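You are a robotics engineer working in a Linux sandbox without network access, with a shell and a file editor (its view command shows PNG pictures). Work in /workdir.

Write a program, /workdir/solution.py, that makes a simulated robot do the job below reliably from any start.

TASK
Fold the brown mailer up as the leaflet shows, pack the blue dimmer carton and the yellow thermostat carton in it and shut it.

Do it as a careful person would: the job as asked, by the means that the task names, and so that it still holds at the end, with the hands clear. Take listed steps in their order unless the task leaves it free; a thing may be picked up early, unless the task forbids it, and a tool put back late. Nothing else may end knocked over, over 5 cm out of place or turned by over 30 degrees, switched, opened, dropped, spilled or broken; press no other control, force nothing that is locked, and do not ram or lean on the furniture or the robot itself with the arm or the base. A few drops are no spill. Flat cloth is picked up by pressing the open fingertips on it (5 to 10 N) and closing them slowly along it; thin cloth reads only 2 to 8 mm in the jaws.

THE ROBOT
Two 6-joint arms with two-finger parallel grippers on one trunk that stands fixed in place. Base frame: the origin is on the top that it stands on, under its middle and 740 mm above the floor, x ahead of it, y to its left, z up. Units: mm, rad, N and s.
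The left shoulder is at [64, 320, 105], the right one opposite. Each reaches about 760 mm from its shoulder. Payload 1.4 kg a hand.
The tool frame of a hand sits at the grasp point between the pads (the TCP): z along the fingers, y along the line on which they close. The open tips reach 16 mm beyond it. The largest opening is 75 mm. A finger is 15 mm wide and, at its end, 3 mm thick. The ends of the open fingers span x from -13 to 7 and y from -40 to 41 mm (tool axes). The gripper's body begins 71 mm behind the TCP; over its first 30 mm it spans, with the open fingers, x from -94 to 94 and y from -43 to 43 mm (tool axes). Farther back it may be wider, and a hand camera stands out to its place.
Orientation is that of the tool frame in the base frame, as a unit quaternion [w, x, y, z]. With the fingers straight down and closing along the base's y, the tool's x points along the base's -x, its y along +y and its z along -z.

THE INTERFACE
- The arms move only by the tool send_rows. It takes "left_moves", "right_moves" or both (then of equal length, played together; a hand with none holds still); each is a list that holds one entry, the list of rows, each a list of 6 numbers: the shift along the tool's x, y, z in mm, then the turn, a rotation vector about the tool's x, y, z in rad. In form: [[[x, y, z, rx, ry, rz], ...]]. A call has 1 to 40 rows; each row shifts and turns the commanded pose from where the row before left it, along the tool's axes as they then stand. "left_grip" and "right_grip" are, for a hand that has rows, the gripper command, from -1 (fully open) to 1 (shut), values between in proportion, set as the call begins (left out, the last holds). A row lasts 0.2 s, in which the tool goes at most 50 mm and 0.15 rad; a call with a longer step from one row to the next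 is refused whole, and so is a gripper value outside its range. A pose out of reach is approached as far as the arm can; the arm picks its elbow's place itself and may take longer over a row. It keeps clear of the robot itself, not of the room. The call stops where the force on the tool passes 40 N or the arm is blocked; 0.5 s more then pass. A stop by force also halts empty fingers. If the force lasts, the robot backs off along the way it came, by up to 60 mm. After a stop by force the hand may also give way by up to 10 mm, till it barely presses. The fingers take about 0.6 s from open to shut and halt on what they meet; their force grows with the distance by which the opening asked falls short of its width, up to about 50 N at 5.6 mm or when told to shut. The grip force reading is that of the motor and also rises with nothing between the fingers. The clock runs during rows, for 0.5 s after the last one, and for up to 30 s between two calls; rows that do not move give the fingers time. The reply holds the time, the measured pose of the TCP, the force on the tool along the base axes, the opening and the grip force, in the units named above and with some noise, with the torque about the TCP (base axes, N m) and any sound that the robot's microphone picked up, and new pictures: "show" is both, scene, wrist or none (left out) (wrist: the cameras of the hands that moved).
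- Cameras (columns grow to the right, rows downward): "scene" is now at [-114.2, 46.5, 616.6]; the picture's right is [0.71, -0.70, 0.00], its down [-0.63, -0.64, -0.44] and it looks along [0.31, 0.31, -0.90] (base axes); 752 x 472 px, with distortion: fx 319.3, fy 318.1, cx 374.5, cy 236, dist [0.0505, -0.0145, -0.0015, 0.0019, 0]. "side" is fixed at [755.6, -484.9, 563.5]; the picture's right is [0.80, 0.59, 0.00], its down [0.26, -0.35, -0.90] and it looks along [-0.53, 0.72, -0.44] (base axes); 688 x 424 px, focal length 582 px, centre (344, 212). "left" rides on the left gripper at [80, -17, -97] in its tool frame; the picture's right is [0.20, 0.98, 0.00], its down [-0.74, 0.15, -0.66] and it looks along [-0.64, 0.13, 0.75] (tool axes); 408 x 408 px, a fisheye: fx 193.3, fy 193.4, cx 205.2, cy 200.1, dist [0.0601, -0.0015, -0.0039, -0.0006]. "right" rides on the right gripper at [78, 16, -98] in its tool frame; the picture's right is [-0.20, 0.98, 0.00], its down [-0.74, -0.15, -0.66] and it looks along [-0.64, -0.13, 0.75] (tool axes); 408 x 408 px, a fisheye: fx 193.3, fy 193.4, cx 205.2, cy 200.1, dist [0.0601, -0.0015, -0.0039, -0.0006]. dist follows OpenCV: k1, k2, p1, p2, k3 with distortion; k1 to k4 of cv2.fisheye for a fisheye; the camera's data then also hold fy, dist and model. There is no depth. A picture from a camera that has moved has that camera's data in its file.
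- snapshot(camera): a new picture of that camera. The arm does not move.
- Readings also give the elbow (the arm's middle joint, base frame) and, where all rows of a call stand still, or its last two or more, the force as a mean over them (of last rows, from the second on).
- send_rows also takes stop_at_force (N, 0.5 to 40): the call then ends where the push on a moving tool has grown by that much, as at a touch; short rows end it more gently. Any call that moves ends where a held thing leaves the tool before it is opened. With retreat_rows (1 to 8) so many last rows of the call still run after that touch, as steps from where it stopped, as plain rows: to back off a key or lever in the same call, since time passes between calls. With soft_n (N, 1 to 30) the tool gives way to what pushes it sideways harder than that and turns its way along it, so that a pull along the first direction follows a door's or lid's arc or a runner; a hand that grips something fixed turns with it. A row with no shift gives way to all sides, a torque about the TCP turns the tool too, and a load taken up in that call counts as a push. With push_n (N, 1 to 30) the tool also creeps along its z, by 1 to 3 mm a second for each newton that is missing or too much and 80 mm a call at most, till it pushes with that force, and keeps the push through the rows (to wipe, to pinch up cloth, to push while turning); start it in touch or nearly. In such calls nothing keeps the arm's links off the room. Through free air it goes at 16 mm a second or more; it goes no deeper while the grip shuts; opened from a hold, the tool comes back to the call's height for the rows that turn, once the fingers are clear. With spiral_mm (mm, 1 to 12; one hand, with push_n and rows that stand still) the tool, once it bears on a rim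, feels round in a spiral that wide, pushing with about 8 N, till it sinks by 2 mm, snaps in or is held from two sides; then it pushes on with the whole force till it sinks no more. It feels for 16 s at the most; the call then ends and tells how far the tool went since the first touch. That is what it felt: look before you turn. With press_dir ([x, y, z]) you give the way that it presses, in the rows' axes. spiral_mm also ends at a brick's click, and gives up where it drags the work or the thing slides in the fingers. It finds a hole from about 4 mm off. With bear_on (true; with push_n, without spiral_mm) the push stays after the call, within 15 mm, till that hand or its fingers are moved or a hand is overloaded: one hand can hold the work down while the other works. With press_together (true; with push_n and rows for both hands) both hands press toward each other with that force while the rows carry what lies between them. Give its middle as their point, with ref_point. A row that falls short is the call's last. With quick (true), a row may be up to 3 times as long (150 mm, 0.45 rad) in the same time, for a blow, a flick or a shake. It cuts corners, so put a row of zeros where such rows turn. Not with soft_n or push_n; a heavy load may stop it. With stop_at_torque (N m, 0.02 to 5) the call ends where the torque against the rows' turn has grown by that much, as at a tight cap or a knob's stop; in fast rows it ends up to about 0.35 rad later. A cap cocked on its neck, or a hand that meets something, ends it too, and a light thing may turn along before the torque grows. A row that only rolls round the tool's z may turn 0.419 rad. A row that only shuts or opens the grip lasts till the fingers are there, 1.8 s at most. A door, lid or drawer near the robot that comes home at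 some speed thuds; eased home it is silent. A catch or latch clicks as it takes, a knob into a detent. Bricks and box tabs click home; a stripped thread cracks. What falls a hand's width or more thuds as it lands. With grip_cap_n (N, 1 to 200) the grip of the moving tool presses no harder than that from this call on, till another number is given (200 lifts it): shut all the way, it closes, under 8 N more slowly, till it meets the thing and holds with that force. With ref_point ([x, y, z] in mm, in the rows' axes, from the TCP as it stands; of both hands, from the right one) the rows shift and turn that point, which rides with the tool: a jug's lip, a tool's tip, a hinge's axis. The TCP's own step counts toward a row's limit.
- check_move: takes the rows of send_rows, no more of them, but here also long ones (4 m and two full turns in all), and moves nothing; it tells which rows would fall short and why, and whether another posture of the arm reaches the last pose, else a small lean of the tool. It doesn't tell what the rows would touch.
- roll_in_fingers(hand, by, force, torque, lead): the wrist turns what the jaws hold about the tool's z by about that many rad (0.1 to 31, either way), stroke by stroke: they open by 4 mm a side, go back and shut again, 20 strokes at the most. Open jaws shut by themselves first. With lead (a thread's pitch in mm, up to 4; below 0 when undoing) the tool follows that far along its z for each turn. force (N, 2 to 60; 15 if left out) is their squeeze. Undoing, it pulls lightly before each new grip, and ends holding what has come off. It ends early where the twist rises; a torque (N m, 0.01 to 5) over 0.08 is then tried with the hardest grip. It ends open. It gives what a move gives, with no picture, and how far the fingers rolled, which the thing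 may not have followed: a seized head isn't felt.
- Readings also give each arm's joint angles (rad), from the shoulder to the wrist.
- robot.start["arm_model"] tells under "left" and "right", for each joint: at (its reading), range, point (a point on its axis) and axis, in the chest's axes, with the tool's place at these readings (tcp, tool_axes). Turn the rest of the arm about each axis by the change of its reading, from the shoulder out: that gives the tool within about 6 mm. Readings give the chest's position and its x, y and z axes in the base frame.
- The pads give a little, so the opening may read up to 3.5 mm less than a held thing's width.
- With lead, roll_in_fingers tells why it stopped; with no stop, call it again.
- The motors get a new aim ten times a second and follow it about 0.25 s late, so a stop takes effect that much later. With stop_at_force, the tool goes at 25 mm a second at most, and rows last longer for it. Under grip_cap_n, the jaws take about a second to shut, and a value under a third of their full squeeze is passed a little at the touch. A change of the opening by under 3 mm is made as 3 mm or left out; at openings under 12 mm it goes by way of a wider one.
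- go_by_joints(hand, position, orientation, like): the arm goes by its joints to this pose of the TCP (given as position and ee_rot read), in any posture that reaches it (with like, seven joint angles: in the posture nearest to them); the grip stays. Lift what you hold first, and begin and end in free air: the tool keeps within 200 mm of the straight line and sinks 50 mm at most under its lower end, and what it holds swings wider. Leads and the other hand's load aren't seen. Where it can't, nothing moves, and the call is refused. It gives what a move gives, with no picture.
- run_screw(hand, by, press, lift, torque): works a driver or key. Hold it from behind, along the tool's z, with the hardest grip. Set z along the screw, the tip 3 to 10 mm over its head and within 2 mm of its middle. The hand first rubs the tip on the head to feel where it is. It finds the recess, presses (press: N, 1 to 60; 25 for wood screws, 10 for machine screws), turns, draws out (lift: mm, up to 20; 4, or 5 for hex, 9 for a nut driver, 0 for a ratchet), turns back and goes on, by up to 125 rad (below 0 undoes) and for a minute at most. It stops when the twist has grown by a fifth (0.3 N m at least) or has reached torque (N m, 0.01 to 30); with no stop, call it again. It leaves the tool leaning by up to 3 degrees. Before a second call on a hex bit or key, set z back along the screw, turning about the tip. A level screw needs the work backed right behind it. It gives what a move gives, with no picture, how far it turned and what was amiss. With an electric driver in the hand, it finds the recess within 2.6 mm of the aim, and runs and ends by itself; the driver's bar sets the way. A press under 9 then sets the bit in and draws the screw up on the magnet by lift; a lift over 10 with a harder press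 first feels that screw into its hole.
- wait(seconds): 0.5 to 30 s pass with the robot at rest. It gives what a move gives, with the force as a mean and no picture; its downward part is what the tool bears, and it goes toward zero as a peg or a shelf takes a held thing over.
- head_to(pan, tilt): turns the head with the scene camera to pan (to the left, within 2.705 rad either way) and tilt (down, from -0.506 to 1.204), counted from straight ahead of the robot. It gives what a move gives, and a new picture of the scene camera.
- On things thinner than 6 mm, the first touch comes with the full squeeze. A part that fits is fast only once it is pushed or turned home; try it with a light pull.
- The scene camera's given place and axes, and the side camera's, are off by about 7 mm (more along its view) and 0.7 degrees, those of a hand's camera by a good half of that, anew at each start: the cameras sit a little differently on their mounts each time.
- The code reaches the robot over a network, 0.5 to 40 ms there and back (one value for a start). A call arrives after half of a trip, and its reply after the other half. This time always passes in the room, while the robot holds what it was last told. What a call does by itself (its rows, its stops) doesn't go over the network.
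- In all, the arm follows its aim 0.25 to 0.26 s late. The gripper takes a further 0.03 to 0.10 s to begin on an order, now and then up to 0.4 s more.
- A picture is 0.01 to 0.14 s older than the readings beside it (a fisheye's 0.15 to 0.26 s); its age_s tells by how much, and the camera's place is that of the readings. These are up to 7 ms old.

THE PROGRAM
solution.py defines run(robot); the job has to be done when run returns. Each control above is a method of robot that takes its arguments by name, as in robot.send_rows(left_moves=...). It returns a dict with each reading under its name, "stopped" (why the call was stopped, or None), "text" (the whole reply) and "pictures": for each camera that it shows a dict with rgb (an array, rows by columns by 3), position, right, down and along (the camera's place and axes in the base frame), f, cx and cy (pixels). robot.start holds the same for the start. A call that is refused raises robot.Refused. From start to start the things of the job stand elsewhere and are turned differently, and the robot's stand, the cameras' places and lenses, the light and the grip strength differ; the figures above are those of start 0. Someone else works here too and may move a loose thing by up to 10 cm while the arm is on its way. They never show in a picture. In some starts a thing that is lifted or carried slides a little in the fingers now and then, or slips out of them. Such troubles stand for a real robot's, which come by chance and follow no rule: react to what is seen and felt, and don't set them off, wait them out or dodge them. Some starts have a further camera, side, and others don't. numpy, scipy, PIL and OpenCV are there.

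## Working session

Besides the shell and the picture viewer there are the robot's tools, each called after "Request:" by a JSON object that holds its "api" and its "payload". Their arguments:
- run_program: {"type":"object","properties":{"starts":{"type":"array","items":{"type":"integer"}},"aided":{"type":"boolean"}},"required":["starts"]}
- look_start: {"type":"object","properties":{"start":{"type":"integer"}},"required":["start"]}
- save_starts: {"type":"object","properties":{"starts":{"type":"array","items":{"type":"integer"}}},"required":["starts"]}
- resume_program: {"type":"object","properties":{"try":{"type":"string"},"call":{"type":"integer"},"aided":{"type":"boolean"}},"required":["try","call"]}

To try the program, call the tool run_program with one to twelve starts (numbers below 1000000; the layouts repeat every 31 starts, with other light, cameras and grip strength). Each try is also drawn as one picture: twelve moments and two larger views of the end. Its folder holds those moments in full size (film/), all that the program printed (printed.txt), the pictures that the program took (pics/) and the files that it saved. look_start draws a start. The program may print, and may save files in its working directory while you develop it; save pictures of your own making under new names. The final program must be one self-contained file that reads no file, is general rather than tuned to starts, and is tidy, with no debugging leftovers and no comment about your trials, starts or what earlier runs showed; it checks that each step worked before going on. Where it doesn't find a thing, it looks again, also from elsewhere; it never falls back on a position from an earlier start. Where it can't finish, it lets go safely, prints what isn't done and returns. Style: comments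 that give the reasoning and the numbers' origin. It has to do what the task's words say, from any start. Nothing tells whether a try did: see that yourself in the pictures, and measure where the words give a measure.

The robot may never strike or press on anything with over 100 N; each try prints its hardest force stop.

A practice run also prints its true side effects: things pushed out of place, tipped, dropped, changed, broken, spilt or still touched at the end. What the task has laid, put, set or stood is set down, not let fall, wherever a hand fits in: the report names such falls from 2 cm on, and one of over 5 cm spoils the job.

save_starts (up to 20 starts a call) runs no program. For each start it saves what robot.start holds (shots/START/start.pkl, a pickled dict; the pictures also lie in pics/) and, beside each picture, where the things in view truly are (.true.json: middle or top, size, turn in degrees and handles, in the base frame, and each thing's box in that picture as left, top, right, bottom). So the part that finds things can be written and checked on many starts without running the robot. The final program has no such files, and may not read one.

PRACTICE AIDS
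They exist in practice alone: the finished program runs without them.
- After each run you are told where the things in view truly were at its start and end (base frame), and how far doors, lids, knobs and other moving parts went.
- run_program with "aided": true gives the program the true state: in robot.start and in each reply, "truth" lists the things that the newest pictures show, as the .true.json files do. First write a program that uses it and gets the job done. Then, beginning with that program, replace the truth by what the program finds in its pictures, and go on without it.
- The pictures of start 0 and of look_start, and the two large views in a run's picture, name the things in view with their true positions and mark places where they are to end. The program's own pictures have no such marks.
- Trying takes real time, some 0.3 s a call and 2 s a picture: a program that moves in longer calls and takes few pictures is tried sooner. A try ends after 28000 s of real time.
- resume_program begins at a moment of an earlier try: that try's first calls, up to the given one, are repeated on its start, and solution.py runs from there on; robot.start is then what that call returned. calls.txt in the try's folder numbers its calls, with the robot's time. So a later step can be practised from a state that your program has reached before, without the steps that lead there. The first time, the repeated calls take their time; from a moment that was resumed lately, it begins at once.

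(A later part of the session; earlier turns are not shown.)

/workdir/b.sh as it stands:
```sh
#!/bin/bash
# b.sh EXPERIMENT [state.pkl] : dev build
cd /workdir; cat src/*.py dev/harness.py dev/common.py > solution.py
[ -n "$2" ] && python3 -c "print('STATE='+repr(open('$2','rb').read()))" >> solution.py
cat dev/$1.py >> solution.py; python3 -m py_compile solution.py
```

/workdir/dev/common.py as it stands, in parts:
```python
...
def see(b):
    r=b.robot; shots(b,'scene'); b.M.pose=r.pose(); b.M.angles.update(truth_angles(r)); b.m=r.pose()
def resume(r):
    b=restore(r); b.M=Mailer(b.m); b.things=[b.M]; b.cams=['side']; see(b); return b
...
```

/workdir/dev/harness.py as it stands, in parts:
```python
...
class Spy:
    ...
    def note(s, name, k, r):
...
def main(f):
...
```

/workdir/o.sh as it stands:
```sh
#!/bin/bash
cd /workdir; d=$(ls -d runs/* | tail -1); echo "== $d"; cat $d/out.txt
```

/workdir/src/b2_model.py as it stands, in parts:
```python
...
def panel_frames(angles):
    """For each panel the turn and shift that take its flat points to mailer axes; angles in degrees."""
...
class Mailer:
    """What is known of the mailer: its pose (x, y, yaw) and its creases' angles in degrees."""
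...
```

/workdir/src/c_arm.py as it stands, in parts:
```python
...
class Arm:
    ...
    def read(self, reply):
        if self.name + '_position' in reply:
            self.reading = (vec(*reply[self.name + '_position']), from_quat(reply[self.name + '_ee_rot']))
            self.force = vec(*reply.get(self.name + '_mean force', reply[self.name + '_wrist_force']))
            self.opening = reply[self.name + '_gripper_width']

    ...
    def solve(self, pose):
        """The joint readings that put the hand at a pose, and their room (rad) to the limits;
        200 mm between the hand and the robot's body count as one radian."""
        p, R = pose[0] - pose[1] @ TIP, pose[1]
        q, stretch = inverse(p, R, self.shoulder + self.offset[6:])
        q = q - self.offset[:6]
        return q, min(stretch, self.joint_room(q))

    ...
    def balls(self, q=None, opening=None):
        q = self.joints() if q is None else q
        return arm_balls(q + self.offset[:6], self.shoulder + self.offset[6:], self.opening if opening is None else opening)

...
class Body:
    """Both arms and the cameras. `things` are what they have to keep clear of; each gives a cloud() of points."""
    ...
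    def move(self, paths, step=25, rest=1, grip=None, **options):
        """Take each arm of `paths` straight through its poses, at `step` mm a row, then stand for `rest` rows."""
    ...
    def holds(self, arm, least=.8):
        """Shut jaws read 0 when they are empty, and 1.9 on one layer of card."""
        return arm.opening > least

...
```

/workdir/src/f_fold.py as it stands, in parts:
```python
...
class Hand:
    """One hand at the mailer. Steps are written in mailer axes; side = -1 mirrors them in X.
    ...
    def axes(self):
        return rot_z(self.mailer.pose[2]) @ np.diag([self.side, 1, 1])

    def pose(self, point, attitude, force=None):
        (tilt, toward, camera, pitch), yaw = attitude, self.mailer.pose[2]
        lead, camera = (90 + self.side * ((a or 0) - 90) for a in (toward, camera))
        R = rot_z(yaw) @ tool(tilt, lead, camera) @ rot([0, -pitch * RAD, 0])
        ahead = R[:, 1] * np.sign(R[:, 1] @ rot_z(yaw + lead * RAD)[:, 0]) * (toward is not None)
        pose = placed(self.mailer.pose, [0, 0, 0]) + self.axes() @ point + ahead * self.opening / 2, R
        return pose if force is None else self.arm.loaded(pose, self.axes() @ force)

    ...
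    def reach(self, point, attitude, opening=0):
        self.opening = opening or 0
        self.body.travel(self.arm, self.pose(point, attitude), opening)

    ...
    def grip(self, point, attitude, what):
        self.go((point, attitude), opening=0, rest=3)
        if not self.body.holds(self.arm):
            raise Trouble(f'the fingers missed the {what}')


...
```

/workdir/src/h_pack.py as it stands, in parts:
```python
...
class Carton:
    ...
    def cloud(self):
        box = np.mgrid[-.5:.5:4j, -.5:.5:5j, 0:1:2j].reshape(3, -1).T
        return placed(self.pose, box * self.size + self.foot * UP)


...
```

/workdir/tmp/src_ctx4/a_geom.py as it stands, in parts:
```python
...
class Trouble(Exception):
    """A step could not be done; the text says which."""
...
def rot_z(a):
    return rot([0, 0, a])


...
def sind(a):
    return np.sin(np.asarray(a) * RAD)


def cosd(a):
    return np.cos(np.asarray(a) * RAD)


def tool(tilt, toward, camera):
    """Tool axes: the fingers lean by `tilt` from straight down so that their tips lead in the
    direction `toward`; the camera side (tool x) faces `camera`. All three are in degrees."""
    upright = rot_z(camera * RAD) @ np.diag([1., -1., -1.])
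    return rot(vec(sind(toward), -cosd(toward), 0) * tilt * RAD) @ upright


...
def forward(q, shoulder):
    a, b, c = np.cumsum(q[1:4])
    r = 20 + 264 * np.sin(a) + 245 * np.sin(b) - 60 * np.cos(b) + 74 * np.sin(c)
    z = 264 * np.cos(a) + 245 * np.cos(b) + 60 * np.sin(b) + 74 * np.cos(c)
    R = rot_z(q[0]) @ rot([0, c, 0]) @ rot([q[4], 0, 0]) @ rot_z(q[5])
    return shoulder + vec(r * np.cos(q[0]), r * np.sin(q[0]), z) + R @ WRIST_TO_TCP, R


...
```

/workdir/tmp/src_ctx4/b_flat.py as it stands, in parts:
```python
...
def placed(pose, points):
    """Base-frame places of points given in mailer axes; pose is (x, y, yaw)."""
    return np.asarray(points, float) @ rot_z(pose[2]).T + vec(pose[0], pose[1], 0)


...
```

```bash
cd /workdir
python3 - <<'E'
import re
s=open('src/f_fold.py').read()
s=s.replace("""        (tilt, toward, camera, pitch), yaw = attitude, self.mailer.pose[2]
        lead, camera = (90 + self.side * ((a or 0) - 90) for a in (toward, camera))
        R = rot_z(yaw) @ tool(tilt, lead, camera) @ rot([0, -pitch * RAD, 0])
        ahead = R[:, 1] * np.sign(R[:, 1] @ rot_z(yaw + lead * RAD)[:, 0]) * (toward is not None)
        pose = placed(self.mailer.pose, [0, 0, 0]) + self.axes() @ point + ahead * self.opening / 2, R
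""","""        R = attitude
        if isinstance(attitude, tuple):
            tilt, toward, camera, pitch = attitude
            R = tool(tilt, toward or 0, camera) @ rot([0, -pitch * RAD, 0])
            if toward is not None:
                point = point + R[:, 1] * np.sign(R[:2, 1] @ (cosd(toward), sind(toward))) * self.opening / 2
        pose = placed(self.mailer.pose, [0, 0, 0]) + self.axes() @ point, self.axes() @ R * (1, self.side, 1)
""")
s=s.replace("""fingertips swing away from the camera's side. Where toward is None, the point lies midway between the fingertips.\"\"\"""","""fingertips swing away from the camera's side. Where toward is None, or the attitude is given as the tool's axes,
    the point lies midway between the fingertips.\"\"\"""")
open('src/f_fold.py','w').write(s)
E
cat > src/i_lid.py <<'E'


# ------------------------------------------------------------------ the lid

def on_lid(panel, x, y, z=MID, **angles):
    """A point of the flat blank, and the turn of its panel, once the box stands and the lid's creases are at `angles`."""
    R, t = panel_frames({'back': 89, 'wing+': angles.pop('wing', 0), **angles})[panel]
    return R @ vec(x, y, z) + t, R


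def from_the_side(slant):
    """Tool axes, on the flat blank, of jaws that come in along X; by `slant` they point toward the box."""
    return tool(0, 0, 0) @ rot([0, -90 * RAD, 0]) @ rot_z(0) if slant is None else rot_z(slant * RAD) @ vec([0, 0, -1], [-1, 0, 0], [0, 1, 0])
E
./b.sh x8 runs/061_start8/state453.pkl
cat > tmp/g3.py <<'E'
import sys,pickle; sys.path.insert(0,'/workdir'); import os; os.chdir('/workdir/tmp')
from solution import *
st=pickle.load(open('../shots/8/start.pkl','rb'))
class R_: start=st
b=Body(R_)
print(np.linalg.det(from_the_side(0)))
for x0 in (260,300):
  M=Mailer(vec(x0,0,-90*RAD)); h=Hand(b,b.right,M,1); g=Hand(b,b.left,M,-1)
  for sl in (-20,-10,0,10,20,30):
    out=[]
    for a in (0,30,60,90,110,125):
        p,R=on_lid('tuck',52,236+30,tuck=a); q,r=h.arm.solve(h.pose(p,R@from_the_side(sl))); out.append(round(r,2))
    print(x0,'tuck',sl,out,(q/RAD).round())
  for sl in (10,20,30,45):
    out=[]
    for a in (0,30,60,80,90,100):
        p,R=on_lid('wing+',82+22,122+66,wing=a); A=R@from_the_side(sl); q,r=h.arm.solve(h.pose(p,A)); q2,_=g.arm.solve(g.pose(p,A)); B=h.arm.balls(q,0)
        out.append((round(r,2),round(gap_between(B,g.arm.balls(q2,0))),round(gap_between(B[20:],np.pad(Mailer(M.pose,dict(back=89,tuck=52,**{k+s:90 for k in('outer','top','inner','front ear','back ear') for s in '+-'},front=90)).cloud()[:],((0,0),(0,1)))))))
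    print(x0,'wing',sl,out,(q/RAD).round())
E
python3 tmp/g3.py 2>&1 | sed 's/np.float64//g'
```

```text
1.0
260 tuck -20 [(-0.81), (-1.2), (-1.56), (-0.71), (-0.07), (-0.23)] [ 14.   9. 123.  64. -79. 131.]
260 tuck -10 [(-0.23), (-0.41), (-0.39), (0.06), (-0.35), (-0.79)] [  15.   -7.  151.  -14.  -81. -163.]
260 tuck 0 [(0.21), (0.25), (0.28), (0.18), (0.14), (-0.11)] [  18.    4.  167.  -80.  -72. -124.]
260 tuck 10 [(0.29), (0.42), (0.34), (0.1), (0.03), (-0.37)] [  23.   17.  172. -109.  -58. -115.]
260 tuck 20 [(0.44), (0.64), (0.38), (0.06), (-0.16), (-0.72)] [  31.   30.  174. -129.  -41. -113.]
260 tuck 30 [(0.61), (0.85), (0.43), (0.05), (-0.35), (-0.97)] [  41.   42.  174. -144.  -23. -113.]
260 wing 10 [((0.16), 208, 90), ((0.24), 199, 98), ((0.19), 176, 40), ((0.34), 100, 19), ((0.33), 14, 19), ((0.18), -89, 14)] [ 74.  -6. 131.  27.  78.  61.]
260 wing 20 [((0.34), 207, 89), ((0.43), 199, 101), ((0.38), 158, 53), ((0.52), 78, 36), ((0.48), -4, 37), ((0.36), -88, 32)] [ 71.  -6. 124.  39.  67.  65.]
260 wing 30 [((0.53), 206, 88), ((0.47), 198, 100), ((0.39), 138, 70), ((0.57), 60, 56), ((0.6), -10, 57), ((0.55), -79, 53)] [ 66.  -6. 118.  46.  56.  64.]
260 wing 45 [((0.56), 186, 89), ((0.52), 155, 99), ((0.44), 106, 86), ((0.62), 40, 74), ((0.67), -11, 69), ((0.57), -60, 63)] [ 58.  -4. 109.  55.  40.  61.]
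300 tuck -20 [(-0.79), (-1.19), (-1.54), (-0.78), (-0.14), (-0.09)] [ 12.  19. 111.  74. -78. 123.]
300 tuck -10 [(-0.28), (-0.51), (-0.61), (0.02), (-0.58), (-0.99)] [  13.    2.  140.   -1.  -83. -175.]
300 tuck 0 [(0.18), (0.21), (0.23), (0.25), (0.16), (-0.11)] [  15.   10.  158.  -78.  -75. -124.]
300 tuck 10 [(0.26), (0.37), (0.44), (0.22), (0.02), (-0.3)] [  19.   20.  163. -105.  -62. -113.]
300 tuck 20 [(0.41), (0.58), (0.46), (0.16), (-0.15), (-0.59)] [  26.   29.  166. -122.  -46. -111.]
300 tuck 30 [(0.58), (0.81), (0.5), (0.13), (-0.3), (-0.79)] [  33.   38.  167. -134.  -30. -111.]
300 wing 10 [((0.16), 208, 90), ((0.35), 199, 98), ((0.25), 176, 40), ((0.37), 100, 19), ((0.46), 33, 19), ((0.27), -59, 14)] [ 66.  -6. 136.  -1.  72.  37.]
300 wing 20 [((0.33), 207, 89), ((0.53), 199, 101), ((0.43), 158, 53), ((0.55), 90, 36), ((0.59), 13, 37), ((0.43), -69, 32)] [ 63.  -6. 126.  22.  63.  49.]
300 wing 30 [((0.52), 206, 88), ((0.66), 198, 100), ((0.53), 138, 70), ((0.68), 72, 56), ((0.74), 4, 57), ((0.61), -66, 53)] [ 59.  -4. 118.  36.  53.  53.]
300 wing 45 [((0.51), 186, 89), ((0.7), 155, 99), ((0.58), 106, 87), ((0.72), 49, 74), ((0.81), -1, 69), ((0.66), -50, 65)] [ 52.   0. 106.  50.  38.  53.]
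```

```bash
cd /workdir && cat > src/i_lid.py <<'E'


# ------------------------------------------------------------------ the lid

def on_lid(panel, x, y, z=MID, wing=0, **angles):
    """A point of the flat blank, and the turn of its panel, once the box stands and the lid's creases are at `angles`."""
    R, t = panel_frames({'back': 89, 'wing+': wing, **angles})[panel]
    return R @ vec(x, y, z) + t, R


def from_the_side(slant):
    """Tool axes, on the flat blank, of jaws that come in along X; by `slant` they point toward the box."""
    return rot_z(slant * RAD) @ vec([0, 0, -1], [-1, 0, 0], [0, 1, 0])


def together(hands, *waypoints, opening=None, **options):
    """Take both hands through the same waypoints, mirrored; a list gives each hand its own."""
    if opening is not None:
        options['grip'] = {hand.arm: opening for hand in hands}
    hands[0].body.move({hand.arm: [hand.pose(*(w[k] if isinstance(w, list) else w)) for w in waypoints]
                        for k, hand in enumerate(hands)}, **options)


def crease_tuck(hand):
    """Take the tuck from the side and twist it over. The hand bears down a little, so that the box does not tip."""
    def gripped(angle, x=52):
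        point, R = on_lid('tuck', x, 264, tuck=angle)
        return point, R @ from_the_side(2)

    hand.reach(*gripped(0, 115), 60)
    hand.go(gripped(0), step=15)
    hand.grip(*gripped(0), 'tuck')
    hand.body.note('gripped')
    for a in (30, 60, 85, 110):
        hand.go((*gripped(a), -4 * UP), step=10)
        hand.body.note(f'tuck {a}')
    hand.go(*(gripped(a) for a in (80, 55)), step=10)
    hand.go(gripped(55), opening=36, rest=2)
    hand.go(gripped(55, 150))
    hand.mailer.angles['tuck'] = 55
    hand.body.note('released')


def crease_wings(hands):
    """Twist the wings over. Each hand steadies the box for the other; they take turns, as their wrists would meet."""
    def gripped(angle, x=104):
        point, R = on_lid('wing+', x, 178 + (x - 104) * .33, wing=angle)
        return point, R @ from_the_side(18)

    body = hands[0].body
    for hand in hands:
        hand.reach(*gripped(0, 165), 55)
    together(hands, gripped(0), step=15)
    together(hands, gripped(0), opening=0, rest=3)
    if not all(body.holds(hand.arm) for hand in hands):
        raise Trouble('the fingers missed a wing')
    body.note('gripped')
    for angles in ((25, 25), (50, 50), (75, 50), (108, 50), (80, 50), (50, 50), (50, 80), (50, 108), (50, 80), (50, 50)):
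        together(hands, [(*gripped(a), -2 * UP) for a in angles], step=10)
        body.note(f'wings {angles}')
    together(hands, gripped(50), opening=30, rest=2)
    together(hands, gripped(50, 165))
    hands[0].mailer.angles.update({'wing+': 52, 'wing-': 52})
    body.note('released')


def lower_lid(hands):
    """Push both wings in past square and draw the lid down by them, till they are inside the walls."""
    def pushed(wing, lid, force=0, outside=3):
        point, R = on_lid('wing+', 120, 188, MID - outside, wing, lid=lid)
        return point, (68, 170, 0, 0), R[:, 2] * force + vec(0, -.2, -.45) * force * (wing > 100)

    body = hands[0].body
    for hand in hands:
        hand.reach(*pushed(35, 0, outside=25)[:2])
    for wing, lid, force in ((45, 0, 1), (65, 0, 3), (85, 0, 5), (105, 3, 6), (108, 15, 6), (108, 30, 6), (104, 45, 6)):
        together(hands, pushed(wing, lid, force), step=8)
        body.note(f'pushed {wing} {lid}')
    together(hands, pushed(90, 45, outside=40), step=12)
    body.note('released')
E
cat > dev/x8.py <<'E'
def ex(r):
    b=resume(r); L,R=b.arms; b.cams=['side']; real=type(r._r).__name__!='Fake'; b.who='lr'
    if not real: b.M.angles={}
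    b.M.angles.update(back=89,front=89,**{k+s:90 for k in('outer','top','inner','front ear','back ear') for s in '+-'})
    H=[Hand(b,R,b.M,1),Hand(b,L,b.M,-1)]
    b.who='r'; crease_tuck(H[0]); 
    if real: see(b)
    b.who='lr'; crease_wings(H); b.mark()
    lower_lid(H); b.mark()
run=main(ex)
E
./b.sh x8 runs/061_start8/state453.pkl; N=4 python3 tmp/dry.py 8 298 -7 -91 | cut -c1-200
python3 - <<'E'
import pickle
L=pickle.load(open('/workdir/runs/061_start8/log.pkl','rb'))
for t in L[-1]['reply']['truth']: print(t['name'],t.get('now'),t.get('shut_open'))
E
```

```text
471 tuck 110: r [ 52.   35.8 169.6] e[-0. -0. -0.] F[0.2 0.2 0.2] w0 | M[298.0, -7.0] -91.0 t0 
EXC move:537 < go:802 < crease_tuck:1154 < ex:1333 Trouble('the right hand cannot reach [ 335. -158.  195.]')
calls 473 t 0.0 cpu 0

brown mailer None None
blue dimmer carton None None
brown mailer inside None None
yellow thermostat carton None None
order board None None
brown mailer right lid wing 1.9 [90.0, 0.0]
brown mailer right wall top 90.5 [90.0, 0.0]
brown mailer right front ear 89.5 [90.0, 0.0]
brown mailer right outer wall 89.6 [90.0, 0.0]
brown mailer right inner wall 88.9 [90.0, 0.0]
brown mailer left wall top 84.9 [90.0, 0.0]
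brown mailer right back ear 89.5 [90.0, 0.0]
brown mailer left lid wing -1.3 [90.0, 0.0]
brown mailer left front ear 89.5 [90.0, 0.0]
brown mailer left outer wall 89.6 [90.0, 0.0]
brown mailer left inner wall 94.5 [90.0, 0.0]
```

```bash
cd /workdir && sed -i 's/hand.go(gripped(55, 150))/hand.go(gripped(55, 100))/; s/gripped(0, 115), 60/gripped(0, 102), 60/' src/i_lid.py && ./b.sh x8 runs/061_start8/state453.pkl; N=4 python3 tmp/dry.py 8 298 -7 -91 | cut -c1-200
```

```text
542 released: l [-122.2  -12.9   85.7] e[-0.  0. -0.] F[-0.3 -0.3  0.6] w0 r [122.2 -12.9  85.7] e[ 0.  0. -0.] F[0.2 0.2 0.2] w0 | M[298.0, -7.0] -91.0 t0 
STATE 542
calls 542 t 0.0 cpu 0
```

Request:
{"api": "resume_program", "payload": {"try": "061_start8", "call": 453, "aided": true}}

```text
start 8: the program ran to its end; ended at 692 s after 92 calls; force stops 0; side effects: none; picture: runs/062_start8/film.png
truly, at the start (base frame, mm): brown mailer middle [219.0, 135.0, 2.0], turned 94.0 degrees; blue dimmer carton middle [252.0, 468.0, 19.0], turned 48.0 degrees; brown mailer inside top [215.0, 135.0, 3.0], turned 94.0 degrees; yellow thermostat carton middle [185.0, 528.0, 17.0], turned 48.0 degrees; order board middle [220.0, 497.0, 4.0], turned 48.0 degrees; brown mailer left inner wall middle [233.0, -59.0, 2.0], turned to 0.0 degrees (shut 90.0, open 0.0); brown mailer left wall top middle [230.0, -25.0, 2.0], turned to 0.0 degrees (shut 90.0, open 0.0); brown mailer left front ear middle [316.0, 25.0, 2.0], turned to -0.0 degrees (shut 90.0, open 0.0); brown mailer left outer wall middle [228.0, 10.0, 2.0], turned to -0.0 degrees (shut 90.0, open 0.0); brown mailer right inner wall middle [205.0, 328.0, 2.0], turned to 0.0 degrees (shut 90.0, open 0.0); brown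 mailer right wall top middle [207.0, 294.0, 2.0], turned to 0.0 degrees (shut 90.0, open 0.0); brown mailer left back ear middle [138.0, 12.0, 2.0], turned to 0.0 degrees (shut 90.0, open 0.0); brown mailer right back ear middle [122.0, 244.0, 2.0], turned to 0.0 degrees (shut 90.0, open 0.0); brown mailer right outer wall middle [210.0, 259.0, 2.0], turned to -0.0 degrees (shut 90.0, open 0.0)
truly, at the end (base frame, mm): brown mailer middle [214.0, -18.0, 2.0], turned -104.0 degrees; blue dimmer carton middle [255.0, 470.0, 19.0], turned 47.0 degrees; brown mailer inside top [218.0, -19.0, 3.0], turned -104.0 degrees; yellow thermostat carton middle [237.0, 12.0, 12.0], turned -12.0 degrees; brown mailer left lid wing middle [273.0, 66.0, 122.0], turned to 53.7 degrees (shut 90.0, open 0.0); brown mailer right lid wing middle [226.0, -120.0, 122.0], turned to 54.4 degrees (shut 90.0, open 0.0); brown mailer left wall top middle [236.0, 70.0, 65.0], turned to 84.8 degrees (shut 90.0, open 0.0); brown mailer left outer wall middle [237.0, 73.0, 33.0], turned to 89.6 degrees (shut 90.0, open 0.0); brown mailer left inner wall middle [235.0, 66.0, 34.0], turned to 94.6 degrees (shut 90.0, open 0.0); brown mailer right wall top middle [192.0, -105.0, 65.0], turned to 90.4 degrees (shut 90.0, open 0.0); brown mailer right outer wall middle [191.0, -108.0, 33.0], turned to 89.6 degrees (shut 90.0, open 0.0); brown mailer right inner wall middle [193.0, -102.0, 33.0], turned to 88.9 degrees (shut 90.0, open 0.0); brown mailer lid middle [268.0, -32.0, 122.0], turned to 1.6 degrees (shut 90.0, open 0.0); brown mailer back wall middle [271.0, -32.0, 33.0], turned to 91.0 degrees (shut 90.0, open 0.0); brown mailer tuck flap middle [244.0, -25.0, 196.0], turned to 50.2 degrees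 (shut 90.0, open 0.0); brown mailer front wall middle [157.0, -3.0, 33.0], turned to 89.4 degrees (shut 90.0, open 0.0)
truly, parts that move: brown mailer left inner wall turns from 90 (shut) to 0 (open) degrees: 0 at the start, 0 to 94.6 on the way, 94.6 at the end; brown mailer left wall top turns from 90 (shut) to 0 (open) degrees: 0 at the start, 0 to 84.9 on the way, 84.8 at the end; brown mailer left front ear turns from 90 (shut) to 0 (open) degrees: -0 at the start, -0 to -0 on the way, -0 at the end; brown mailer left outer wall turns from 90 (shut) to 0 (open) degrees: -0 at the start, -0 to 89.6 on the way, 89.6 at the end; brown mailer right inner wall turns from 90 (shut) to 0 (open) degrees: 0 at the start, 0 to 88.9 on the way, 88.9 at the end; brown mailer right wall top turns from 90 (shut) to 0 (open) degrees: 0 at the start, 0 to 90.5 on the way, 90.4 at the end; brown mailer left back ear turns from 90 (shut) to 0 (open) degrees: 0 at the start, 0 to 0 on the way, 0 at the end; brown mailer right back ear turns from 90 (shut) to 0 (open) degrees: 0 at the start, 0 to 0 on the way, 0 at the end
```

```bash
cd /workdir && ./o.sh | sed -E 's/ (l|r)(be|fe|iw|ow|wt)=[0-9]+//g' | cut -c1-230; python3 dev/sheet.py L side 1 999 200 1650
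```

```text
== runs/062_start8
459 gripped: r [ 48.3  63.8 201.1] e[-3.7  1.2 -5.4] F[0.8 0.5 1.4] w2 | M[298.0, -7.0] -91.0 t0 bw=89 fw=89 rlw=2
462 tuck 30: r [ 49.5  43.1 198. ] e[-4.5  0.3 14.7] F[ 1.5 -1.3  5.2] w2 | M[298.0, -8.0] -89.0 t0 bw=89 fw=89 l=6 rlw=2 tf=22
465 tuck 60: r [ 48.9  26.9 189.7] e[-6.1  0.7 19.7] F[ 1.  -0.1  5.3] w2 | M[303.0, -7.0] -88.0 t0 bw=90 fw=89 l=9 rlw=2 tf=50
468 tuck 85: r [ 48.7  21.7 180.7] e[-5.7 -0.5 22.7] F[2.1 0.3 7.1] w2 | M[304.0, -7.0] -88.0 t0 bw=90 fw=89 l=10 rlw=2 tf=75
471 tuck 110: r [ 49.9  24.  171. ] e[-5.  -1.3 22.6] F[-0.2  0.2  5.1] w2 | M[304.0, -6.0] -88.0 t0 bw=90 fw=89 l=9 rlw=2 tf=102
476 released: r [ 97.8  34.5 185.7] e[-3.9  1.7 -9.4] F[-0.6  0.  -1.2] w36 | M[303.0, -6.0] -90.0 t0 bw=90 fw=89 rlw=2 tf=51
483 gripped: l [-105.3   59.9  119.7] e[-1.3 -1.  -0.8] F[-0.7  0.5  0.3] w2 r [101.8  59.5 115.2] e[-2.3  2.2 -5.2] F[ 0.1 -0.7 -0.1] w2 | M[305.0, -7.0] -89.0 t0 bw=90 fw=89 tf=51
486 wings (25, 25): l [-103.9   52.2  121.2] e[ 1.1  5.6 13.1] F[-2.1  2.   2.7] w2 r [ 99.9  50.7 116.3] e[-4.5  7.5  7.4] F[2.8 4.9 3.6] w2 | M[305.0, -7.0] -89.0 t0 bw=90 fw=89 llw=24 rlw=25 tf=51
489 wings (50, 50): l [-99.3  42.8 122.6] e[ 2.4  8.8 20.1] F[-1.7  1.7  2.1] w2 r [ 93.2  44.6 117.2] e[-6.6 10.3 14.4] F[0.6 1.6 2.3] w2 | M[306.0, -7.0] -90.0 t0 bw=90 fw=89 llw=49 rlw=50 tf=51
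492 wings (75, 50): l [-98.1  42.9 122.7] e[ 2.6  8.9 20.1] F[-0.3  1.6  1. ] w2 r [ 85.8  39.  116.9] e[-6.9  7.2 10.7] F[ 1.9 -0.1  2.9] w2 | M[306.0, -6.0] -90.0 t0 bw=90 fw=89 llw=49 rlw=75 tf=51
495 wings (108, 50): l [-98.6  44.6 122.5] e[ 2.5  8.7 19.9] F[-0.8  0.7  1.6] w2 r [ 72.5  39.4 116.8] e[-2.9  6.9  4.8] F[3.3 0.8 1.7] w2 | M[306.0, -7.0] -89.0 t1 bw=90 fw=89 llw=49 rlw=109 tf=51
498 wings (80, 50): l [-98.4  41.8 122.4] e[ 2.3  8.8 19.8] F[-0.9  1.8  2. ] w2 r [ 84.   38.7 117.3] e[-6.4  7.8  9.6] F[-2.2  0.6  3. ] w2 | M[307.0, -6.0] -90.0 t0 bw=90 fw=89 llw=49 rlw=81 tf=51
501 wings (50, 50): l [-98.5  42.  122.4] e[ 2.2  8.9 19.8] F[-0.8  2.   1.2] w2 r [ 94.7  44.1 118.3] e[-6.  10.8 15.4] F[-0.7  0.4  1.8] w2 | M[307.0, -6.0] -90.0 t0 bw=90 fw=89 llw=49 rlw=51 tf=51
504 wings (50, 80): l [-89.1  37.9 124.2] e[ 1.8  4.9 17.7] F[-1.6  0.6  2.5] w2 r [ 94.5  43.2 117.9] e[-5.8 10.7 15.1] F[-0.6 -1.   1.5] w2 | M[306.0, -7.0] -89.0 t0 bw=90 fw=89 llw=79 rlw=51 tf=51
507 wings (50, 108): l [-78.9  36.2 124.4] e[-3.   3.4 13.2] F[-3.4  0.5  1.7] w2 r [ 94.7  43.9 117.7] e[-6.  10.6 14.9] F[-0.6  0.   1.9] w2 | M[307.0, -6.0] -90.0 t0 bw=90 fw=89 llw=107 rlw=50 tf=51
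510 wings (50, 80): l [-87.9  39.  124. ] e[ 2.1  6.1 17.5] F[1.9 0.1 4.2] w2 r [ 95.1  42.9 117.8] e[-6.2 10.3 15. ] F[-0.5 -1.5  1.1] w2 | M[306.0, -6.0] -89.0 t0 bw=90 fw=89 llw=80 rlw=51 tf=51
513 wings (50, 50): l [-98.4  43.3 122.8] e[ 2.3 10.2 20.3] F[0.6 1.2 2.8] w2 r [ 94.2  43.7 117.9] e[-6.5 10.4 15.1] F[ 0.5 -0.9  1.2] w2 | M[307.0, -6.0] -90.0 t0 bw=90 fw=89 llw=51 rlw=50 tf=51
517 released: l [-134.6   -6.1  143.3] e[ 0.9 -0.1  1.6] F[1.1 1.6 0.4] w30 r [131.6  -2.7 140.4] e[-3.8  3.3 -1.4] F[-1.   0.5  0.8] w30 | M[307.0, -6.0] -90.0 t0 bw=90 fw=89 llw=51 rlw=50 tf=51
STATE 518
523 pushed 45 0: l [-109.7   32.1  130.3] e[-1.3  0.1 -0.7] F[-1.2  2.6  0.8] w0 r [107.2  34.4 126. ] e[-1.4  2.2 -5.2] F[0.6 0.8 0.8] w0 | M[307.0, -6.0] -90.0 t0 bw=90 fw=89 llw=52 rlw=51 tf=51
526 pushed 65 0: l [-90.6  54.  132.2] e[-1.7  0.1 -1.5] F[ 0.7  0.3 -0.5] w0 r [ 96.8  41.4 128. ] e[-0.8  3.4 -5.7] F[1.6 0.9 2.2] w0 | M[279.0, -6.0] -85.0 t0 bw=90 fw=89 llw=55 l=2 rlw=56 tf=51
529 pushed 85 0: l [-86.1  60.3 133.7] e[-8.1  3.  -5.1] F[-4.1  1.4  0. ] w0 r [ 81.4  61.3 129.1] e[ 4.3  6.2 -9.6] F[5.1 6.5 2.7] w0 | M[266.0, -8.0] -89.0 t0 bw=90 fw=89 llw=54 rlw=55 tf=51
532 pushed 105 3: l [-86.3  58.3 127.9] e[-1.  -0.2  2.7] F[-1.3  0.2  1.3] w0 r [ 47.7  78.5 122.5] e[-2.1  2.7 -3.2] F[1.2 0.  0. ] w0 | M[249.0, -16.0] -97.0 t0 bw=90 fw=89 llw=54 l=2 rlw=55 tf=50
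535 pushed 108 15: l [-86.1  58.1 119.4] e[-0.4  0.7  0.9] F[-1.1  3.6  1.6] w0 r [ 43.4  79.  114.8] e[-2.3  2.5 -4.1] F[ 0.2  2.6 -0.1] w0 | M[239.0, -17.0] -98.0 t0 bw=91 fw=89 llw=54 l=3 rlw=54 tf=50
538 pushed 108 30: l [-89.2  55.9 107.2] e[-0.8 -0.1  1.2] F[-0.5  1.4  0.9] w0 r [ 39.3  81.9 101.4] e[-2.   2.5 -4.8] F[-0.3  2.7  0.6] w0 | M[225.0, -18.0] -100.0 t0 bw=91 fw=89 llw=54 l=3 rlw=54 tf=50
541 pushed 104 45: l [-95.2  48.4  89.2] e[-1.5  0.6  1.4] F[-1.1 -0.1  0.3] w0 r [36.4 84.2 83.1] e[-1.6  3.  -4.8] F[0.6 0.9 0.4] w0 | M[215.0, -18.0] -104.0 t0 bw=91 fw=89 llw=54 l=3 rlw=54 tf=50
544 released: l [-149.5   43.    83.7] e[ 0.1 -2.2 -2. ] F[ 1.6 -0.3 -0.4] w0 r [ 85.2 105.2  79.5] e[-2.3  0.8 -6.2] F[-1.1 -2.4 -0.2] w0 | M[214.0, -18.0] -104.0 t0 bw=91 fw=89 llw=54 l=2 rlw=54 tf=50
STATE 545
calls 545 t 691.5 cpu 1
26
```

```bash
cd /workdir
python3 - <<'E'
s=open('src/i_lid.py').read()
s=s[:s.index('def crease_wings')]+'''def lower_lid(hands):
    """Fold both wings in and draw the lid down by them, till they are inside the walls."""
    def gripped(angle, x=112):
        point, R = on_lid('wing+', x, 184 + (x - 112) * .33, wing=angle)
        return point, R @ from_the_side(18)

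    def pushed(wing, jaws, opening, lid=0, draw=0, outside=0):
        point, R = on_lid('wing+', 112, 184, -outside, wing, lid=lid)
        axes = gripped(jaws)[1]
        return (point + axes[:, 1] * opening / 2, axes,
                (R[:, 2] * 6.5 - draw * vec(0, .5, .85)) * (not outside))

    body = hands[0].body
    for hand in hands:
        hand.reach(*gripped(0, 165), 55)
    together(hands, gripped(0), step=15)
    together(hands, gripped(0), opening=0, rest=3)
    if not all(body.holds(hand.arm) for hand in hands):
        raise Trouble('the fingers missed a wing')
    together(hands, *((*gripped(a), -2 * UP) for a in (25, 50, 72)), step=10)
    body.note('twisted')
    for wing, jaws, opening in ((78, 68, 10), (86, 55, 22), (95, 40, 34), (102, 22, 44)):
        together(hands, pushed(wing, jaws, opening, draw=1), opening=opening, step=8)
        body.note(f'pushed {wing} {jaws}')
    for lid in (10, 22, 34, 46):
        together(hands, pushed(102, 22, 44, lid, 3), step=8)
        body.note(f'lid {lid}')
    together(hands, pushed(90, 22, 44, 46, outside=45), step=12)
    body.note('released')
'''
open('src/i_lid.py','w').write(s)
E
cat > dev/x8.py <<'E'
def ex(r):
    b=resume(r); L,R=b.arms; b.cams=['side']; real=type(r._r).__name__!='Fake'; b.who='lr'
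    if not real: b.M.angles={}
    b.M.angles.update(back=89,front=89,**{k+s:90 for k in('outer','top','inner','front ear','back ear') for s in '+-'})
    H=[Hand(b,R,b.M,1),Hand(b,L,b.M,-1)]
    b.who=''; b.cams=[]; crease_tuck(H[0]); b.mark()
    b.who='lr'; b.cams=['side']; lower_lid(H); b.mark()
run=main(ex)
E
./b.sh x8 runs/061_start8/state453.pkl; N=13 python3 tmp/dry.py 8 298 -7 -91 | cut -c1-150
```

```text
477 twisted: l [-91.4  32.8 127. ] e[-0.  0.  0.] F[-0.3 -0.3  0.6] w0 r [ 91.4  32.8 127. ] e[ 0.  0. -0.] F[0.2 0.2 0.2] w0 | M[298.0, -7.0] -91.0 t
480 pushed 78 68: l [-85.2  30.5 127. ] e[-0.  0.  0.] F[-0.3 -0.3  0.6] w10 r [ 85.2  30.5 127. ] e[ 0.  0. -0.] F[0.2 0.2 0.2] w10 | M[298.0, -7.0] 
483 pushed 86 55: l [-76.8  25.3 127.1] e[-0.  0.  0.] F[-0.3 -0.3  0.6] w22 r [ 76.8  25.3 127.1] e[ 0.  0. -0.] F[0.2 0.2 0.2] w22 | M[298.0, -7.0] 
486 pushed 95 40: l [-70.2  18.3 127.2] e[-0.  0. -0.] F[-0.3 -0.3  0.6] w34 r [ 70.2  18.3 127.2] e[ 0.  0. -0.] F[0.2 0.2 0.2] w34 | M[298.0, -7.0] 
489 pushed 102 22: l [-69.2  11.3 127.4] e[-0.  0. -0.] F[-0.3 -0.3  0.6] w44 r [ 69.2  11.3 127.4] e[ 0.  0. -0.] F[0.2 0.2 0.2] w44 | M[298.0, -7.0]
492 lid 10: l [-69.2   0.9 121.5] e[-0.  0. -0.] F[-0.3 -0.3  0.6] w44 r [ 69.2   0.9 121.5] e[ 0.  0. -0.] F[0.2 0.2 0.2] w44 | M[298.0, -7.0] -91.0 
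495 lid 22: l [-69.2 -10.  112.2] e[-0.  0. -0.] F[-0.3 -0.3  0.6] w44 r [ 69.2 -10.  112.2] e[ 0.  0. -0.] F[0.2 0.2 0.2] w44 | M[298.0, -7.0] -91.0 
498 lid 34: l [-69.2 -18.8 100.8] e[-0.  0. -0.] F[-0.3 -0.3  0.6] w44 r [ 69.2 -18.8 100.8] e[ 0.  0. -0.] F[0.2 0.2 0.2] w44 | M[298.0, -7.0] -91.0 
501 lid 46: l [-69.2 -25.   87.9] e[-0.  0. -0.] F[-0.3 -0.3  0.6] w44 r [ 69.2 -25.   87.9] e[ 0.  0. -0.] F[0.2 0.2 0.2] w44 | M[298.0, -7.0] -91.0 
504 released: l [-120.5  -25.2   87.6] e[-0.  0. -0.] F[-0.3 -0.3  0.6] w44 r [120.5 -25.2  87.6] e[ 0.  0. -0.] F[0.2 0.2 0.2] w44 | M[298.0, -7.0] -
STATE 504
calls 504 t 0.0 cpu 0
```

Request:
{"api": "resume_program", "payload": {"try": "061_start8", "call": 453, "aided": true}}

```text
start 8: the program ran to its end; ended at 671 s after 53 calls; force stops 0; side effects: none; picture: runs/063_start8/film.png
truly, at the start (base frame, mm): brown mailer middle [219.0, 135.0, 2.0], turned 94.0 degrees; blue dimmer carton middle [252.0, 468.0, 19.0], turned 48.0 degrees; brown mailer inside top [215.0, 135.0, 3.0], turned 94.0 degrees; yellow thermostat carton middle [185.0, 528.0, 17.0], turned 48.0 degrees; order board middle [220.0, 497.0, 4.0], turned 48.0 degrees; brown mailer left inner wall middle [233.0, -59.0, 2.0], turned to 0.0 degrees (shut 90.0, open 0.0); brown mailer left wall top middle [230.0, -25.0, 2.0], turned to 0.0 degrees (shut 90.0, open 0.0); brown mailer left front ear middle [316.0, 25.0, 2.0], turned to -0.0 degrees (shut 90.0, open 0.0); brown mailer left outer wall middle [228.0, 10.0, 2.0], turned to -0.0 degrees (shut 90.0, open 0.0); brown mailer right inner wall middle [205.0, 328.0, 2.0], turned to 0.0 degrees (shut 90.0, open 0.0); brown mailer right wall top middle [207.0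, 294.0, 2.0], turned to 0.0 degrees (shut 90.0, open 0.0); brown mailer left back ear middle [138.0, 12.0, 2.0], turned to 0.0 degrees (shut 90.0, open 0.0); brown mailer right back ear middle [122.0, 244.0, 2.0], turned to 0.0 degrees (shut 90.0, open 0.0); brown mailer right outer wall middle [210.0, 259.0, 2.0], turned to -0.0 degrees (shut 90.0, open 0.0)
truly, at the end (base frame, mm): brown mailer middle [323.0, 40.0, 2.0], turned -99.0 degrees; blue dimmer carton middle [255.0, 470.0, 19.0], turned 47.0 degrees; brown mailer inside top [327.0, 40.0, 3.0], turned -99.0 degrees; yellow thermostat carton middle [344.0, 63.0, 12.0], turned -5.0 degrees; brown mailer left wall top middle [337.0, 129.0, 65.0], turned to 84.8 degrees (shut 90.0, open 0.0); brown mailer left inner wall middle [336.0, 126.0, 34.0], turned to 94.5 degrees (shut 90.0, open 0.0); brown mailer left outer wall middle [337.0, 133.0, 33.0], turned to 89.6 degrees (shut 90.0, open 0.0); brown mailer front wall middle [265.0, 49.0, 33.0], turned to 89.4 degrees (shut 90.0, open 0.0); brown mailer right wall top middle [310.0, -49.0, 65.0], turned to 90.4 degrees (shut 90.0, open 0.0); brown mailer right outer wall middle [309.0, -52.0, 33.0], turned to 89.6 degrees (shut 90.0, open 0.0); brown mailer left lid wing middle [375.0, 130.0, 122.0], turned to 51.4 degrees (shut 90.0, open 0.0); brown mailer right lid wing middle [346.0, -61.0, 122.0], turned to 52.4 degrees (shut 90.0, open 0.0); brown mailer lid middle [379.0, 32.0, 122.0], turned to 1.6 degrees (shut 90.0, open 0.0); brown mailer back wall middle [381.0, 32.0, 33.0], turned to 90.6 degrees (shut 90.0, open 0.0); brown mailer tuck flap middle [355.0, 35.0, 197.0], turned to 48.8 degrees (shut 90.0, open 0.0); order board middle [224.0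, 505.0, 4.0], turned 47.0 degrees
truly, parts that move: brown mailer left inner wall turns from 90 (shut) to 0 (open) degrees: 0 at the start, 0 to 94.5 on the way, 94.5 at the end; brown mailer left wall top turns from 90 (shut) to 0 (open) degrees: 0 at the start, 0 to 84.8 on the way, 84.8 at the end; brown mailer left front ear turns from 90 (shut) to 0 (open) degrees: -0 at the start, -0 to -0 on the way, -0 at the end; brown mailer left outer wall turns from 90 (shut) to 0 (open) degrees: -0 at the start, -0 to 89.6 on the way, 89.6 at the end; brown mailer right inner wall turns from 90 (shut) to 0 (open) degrees: 0 at the start, 0 to 88.9 on the way, 88.9 at the end; brown mailer right wall top turns from 90 (shut) to 0 (open) degrees: 0 at the start, 0 to 90.5 on the way, 90.4 at the end; brown mailer left back ear turns from 90 (shut) to 0 (open) degrees: 0 at the start, 0 to 0 on the way, 0 at the end; brown mailer right back ear turns from 90 (shut) to 0 (open) degrees: 0 at the start, 0 to 0 on the way, 0 at the end
```

```bash
cd /workdir && ./o.sh | sed -E 's/ (l|r)(be|fe|iw|ow|wt)=[0-9]+//g' | tail -n +7 | cut -c1-230; python3 dev/sheet.py L side 1 999 250 1650
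```

```text
470 released: | M[307.0, -6.0] -90.0 t0 bw=91 fw=89 rlw=2 tf=49
STATE 471
478 twisted: l [-94.1  31.3 129.5] e[ 2.8  6.8 18.9] F[-1.1  1.9  3. ] w2 r [ 89.4  30.3 122.2] e[-6.3  8.5 10.6] F[ 3.1 -1.1  2.3] w2 | M[311.0, -7.0] -89.0 t0 bw=90 fw=89 llw=71 rlw=72 tf=49
481 pushed 78 68: l [-82.2  21.6 123.4] e[-26.6  10.   -7.2] F[-4.3  1.1  0.5] w11 r [ 76.   23.3 118.7] e[ 22.7  12.5 -12.9] F[3.8 1.2 3.3] w11 | M[311.0, -8.0] -89.0 t0 bw=91 fw=89 llw=84 l=4 rlw=86 tf=49
484 pushed 86 55: l [-71.5  18.5 124. ] e[-18.9   9.   -8.8] F[-2.5  1.5  0.9] w23 r [ 66.7  20.5 119.5] e[ 16.4  11.8 -13.8] F[3.6 0.7 1.5] w23 | M[307.0, -8.0] -89.0 t0 bw=91 fw=89 llw=98 l=3 rlw=101 tf=49
487 pushed 95 40: l [ -6.9 -17.2 134.5] e[ 0.1 -1.8  0.2] F[ 1.3 -0.1  0.7] w34 r [ 96.9  -0.9 124.2] e[ -0.3   1.  -10.3] F[ 0.1 -2.4 -0.3] w34 | M[326.0, 37.0] -97.0 t0 bw=91 fw=89 llw=52 rlw=66 tf=49
490 pushed 102 22: l [-12.4 -19.9 133.4] e[-0.3 -3.3 -1. ] F[ 0.9 -1.5  0.1] w44 r [102.3  -0.1 127. ] e[-2.1  1.6 -7.3] F[-0.5 -1.6 -1. ] w44 | M[326.0, 38.0] -97.0 t0 bw=91 fw=89 llw=51 rlw=58 tf=49
493 lid 10: l [-10.5 -32.5 117.3] e[-1.1  0.1  0.4] F[-1.   0.8  0.6] w44 r [107.7 -10.5 112.5] e[-2.7  4.4 -4.5] F[-1.   1.9  0. ] w44 | M[323.0, 40.0] -98.0 t0 bw=91 fw=89 llw=51 l=2 rlw=58 tf=49
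496 lid 22: l [ -7.9 -44.9 110.2] e[-0.7 -2.   0.5] F[-0.9  1.6 -0.1] w44 r [110.5 -21.2 103.3] e[-1.5  1.9 -6.4] F[0.6 1.4 1.4] w44 | M[323.0, 40.0] -99.0 t0 bw=91 fw=89 llw=51 l=2 rlw=52 tf=49
499 lid 34: l [ -5.8 -52.7 100.1] e[-0.2 -1.5 -0. ] F[-0.3  1.7  0.6] w44 r [111.3 -30.2  92.9] e[-1.8  1.4 -7.3] F[0.3 3.4 0.7] w44 | M[323.0, 40.0] -99.0 t0 bw=91 fw=89 llw=51 l=2 rlw=52 tf=49
502 lid 46: l [ -4.3 -59.2  89.8] e[-0.1 -1.8  1.1] F[-0.4  1.9  0.4] w44 r [112.5 -35.4  83.9] e[-1.2  2.5 -4.8] F[ 0.2 -0.3  0.5] w44 | M[323.0, 40.0] -99.0 t0 bw=91 fw=89 llw=51 l=2 rlw=52 tf=49
505 released: l [-67.1 -54.2  86.1] e[-0.  -1.8 -1.5] F[ 1.2  0.4 -0.8] w44 r [169.1 -13.3  79.5] e[-1.7  1.4 -8.1] F[-1.5  0.8 -1.1] w44 | M[323.0, 40.0] -99.0 t0 bw=91 fw=89 llw=51 l=2 rlw=52 tf=49
STATE 506
calls 506 t 670.6 cpu 1
10
```

```bash
cd /workdir && python3 - <<'E'
s=open('src/i_lid.py').read()
s=s[:s.index('def lower_lid')]+'''def lower_lid(hands):
    """Fold both wings in and draw the lid down by them, till they are inside the walls."""
    def gripped(angle, x=108):
        point, R = on_lid('wing+', x, 170 + (x - 108) * .33, wing=angle)
        return point, R @ from_the_side(18)

    def pushed(lid, push, draw=0):
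        point, axes = on_lid('wing+', 108, 170, 0, 92, lid=lid)[0], gripped(70)[1]
        return point + axes[:, 1] * 7, axes, vec(-push, 0, 0) - draw * vec(0, .5, .85)

    body = hands[0].body
    for hand in hands:
        hand.reach(*gripped(0, 165), 55)
    together(hands, gripped(0), step=15)
    together(hands, gripped(0), opening=0, rest=3)
    if not all(body.holds(hand.arm) for hand in hands):
        raise Trouble('the fingers missed a wing')
    together(hands, *((*gripped(a), -2 * UP) for a in (25, 50, 70)), step=10)
    body.note('twisted')
    together(hands, pushed(0, 9, 1), opening=14, step=8)
    body.note('forked')
    for lid in (12, 24, 34, 44):
        together(hands, pushed(lid, 9, 4), step=8)
        body.note(f'lid {lid}')
    body.note('look', 'left', 'right')
    point, axes, _ = pushed(38, 0)
    together(hands, (point + vec(5, 0, 0), axes), step=10)
    body.note('eased')
    together(hands, (point + vec(5, 0, 0) - axes[:, 2] * 70, axes), step=12)
    body.note('released')
'''
open('src/i_lid.py','w').write(s)
E
cat > dev/x8.py <<'E'
def ex(r):
    b=resume(r); L,R=b.arms; b.cams=['side']; real=type(r._r).__name__!='Fake'; b.who='lr'
    if not real: b.M.angles={'tuck':50}
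    b.M.angles.update(back=89,front=89,**{k+s:90 for k in('outer','top','inner','front ear','back ear') for s in '+-'})
    H=[Hand(b,R,b.M,1),Hand(b,L,b.M,-1)]
    b.who='lr'; b.cams=['side']; lower_lid(H); b.mark()
run=main(ex)
E
./b.sh x8 runs/063_start8/state471.pkl; N=4 python3 tmp/dry.py 8 298 -7 -91 | cut -c1-150
```

```text
503 released: l [-104.  -54.  110.] e[ 0. -0.  0.] F[-0.3 -0.3  0.6] w14 r [104. -54. 110.] e[-0.  0.  0.] F[0.2 0.2 0.2] w14 | M[298.0, -7.0] -91.0 t
STATE 503
calls 503 t 0.0 cpu 0
```

Request:
{"api": "resume_program", "payload": {"try": "063_start8", "call": 471, "aided": true}}

```text
start 8: the program ran to its end; ended at 668 s after 27 calls; force stops 0; side effects: spares box right dust is still touched; spares box left dust is still touched; picture: runs/064_start8/film.png
truly, at the start (base frame, mm): brown mailer middle [219.0, 135.0, 2.0], turned 94.0 degrees; blue dimmer carton middle [252.0, 468.0, 19.0], turned 48.0 degrees; brown mailer inside top [215.0, 135.0, 3.0], turned 94.0 degrees; yellow thermostat carton middle [185.0, 528.0, 17.0], turned 48.0 degrees; order board middle [220.0, 497.0, 4.0], turned 48.0 degrees; brown mailer left inner wall middle [233.0, -59.0, 2.0], turned to 0.0 degrees (shut 90.0, open 0.0); brown mailer left wall top middle [230.0, -25.0, 2.0], turned to 0.0 degrees (shut 90.0, open 0.0); brown mailer left front ear middle [316.0, 25.0, 2.0], turned to -0.0 degrees (shut 90.0, open 0.0); brown mailer left outer wall middle [228.0, 10.0, 2.0], turned to -0.0 degrees (shut 90.0, open 0.0); brown mailer right inner wall middle [205.0, 328.0, 2.0], turned to 0.0 degrees (shut 90.0, open 0.0); brown mailer right wall top middle [207.0, 294.0, 2.0], turned to 0.0 degrees (shut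 90.0, open 0.0); brown mailer left back ear middle [138.0, 12.0, 2.0], turned to 0.0 degrees (shut 90.0, open 0.0); brown mailer right back ear middle [122.0, 244.0, 2.0], turned to 0.0 degrees (shut 90.0, open 0.0); brown mailer right outer wall middle [210.0, 259.0, 2.0], turned to -0.0 degrees (shut 90.0, open 0.0)
truly, at the end (base frame, mm): brown mailer middle [302.0, -6.0, 2.0], turned -91.0 degrees; brown mailer inside top [306.0, -6.0, 3.0], turned -91.0 degrees; yellow thermostat carton middle [316.0, 27.0, 12.0], turned 1.0 degrees; brown mailer right wall top middle [301.0, -96.0, 65.0], turned to 90.4 degrees (shut 90.0, open 0.0); brown mailer left wall top middle [303.0, 84.0, 65.0], turned to 84.8 degrees (shut 90.0, open 0.0); brown mailer left lid wing middle [331.0, 80.0, 120.0], turned to 78.7 degrees (shut 90.0, open 0.0); brown mailer right lid wing middle [330.0, -94.0, 120.0], turned to 76.6 degrees (shut 90.0, open 0.0); brown mailer right inner wall middle [301.0, -93.0, 33.0], turned to 88.9 degrees (shut 90.0, open 0.0); brown mailer right outer wall middle [301.0, -100.0, 33.0], turned to 89.6 degrees (shut 90.0, open 0.0); brown mailer left inner wall middle [303.0, 80.0, 34.0], turned to 94.5 degrees (shut 90.0, open 0.0); brown mailer left outer wall middle [303.0, 87.0, 33.0], turned to 89.6 degrees (shut 90.0, open 0.0); brown mailer right front ear middle [268.0, -96.0, 32.0], turned to 89.5 degrees (shut 90.0, open 0.0); brown mailer left front ear middle [270.0, 84.0, 32.0], turned to 89.5 degrees (shut 90.0, open 0.0); brown mailer lid middle [353.0, -7.0, 122.0], turned to 4.8 degrees (shut 90.0, open 0.0); brown mailer back wall middle [360.0, -7.0, 33.0], turned to 91.2 degrees (shut 90.0, open 0.0); brown mailer front wall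 middle [242.0, -6.0, 33.0], turned to 89.4 degrees (shut 90.0, open 0.0)
truly, parts that move: brown mailer left inner wall turns from 90 (shut) to 0 (open) degrees: 0 at the start, 0 to 94.5 on the way, 94.5 at the end; brown mailer left wall top turns from 90 (shut) to 0 (open) degrees: 0 at the start, 0 to 84.8 on the way, 84.8 at the end; brown mailer left front ear turns from 90 (shut) to 0 (open) degrees: -0 at the start, -0 to 89.5 on the way, 89.5 at the end; brown mailer left outer wall turns from 90 (shut) to 0 (open) degrees: -0 at the start, -0 to 89.6 on the way, 89.6 at the end; brown mailer right inner wall turns from 90 (shut) to 0 (open) degrees: 0 at the start, 0 to 88.9 on the way, 88.9 at the end; brown mailer right wall top turns from 90 (shut) to 0 (open) degrees: 0 at the start, 0 to 90.5 on the way, 90.4 at the end; brown mailer left back ear turns from 90 (shut) to 0 (open) degrees: 0 at the start, 0 to 0 on the way, 0 at the end; brown mailer right back ear turns from 90 (shut) to 0 (open) degrees: 0 at the start, 0 to 0 on the way, 0 at the end
```

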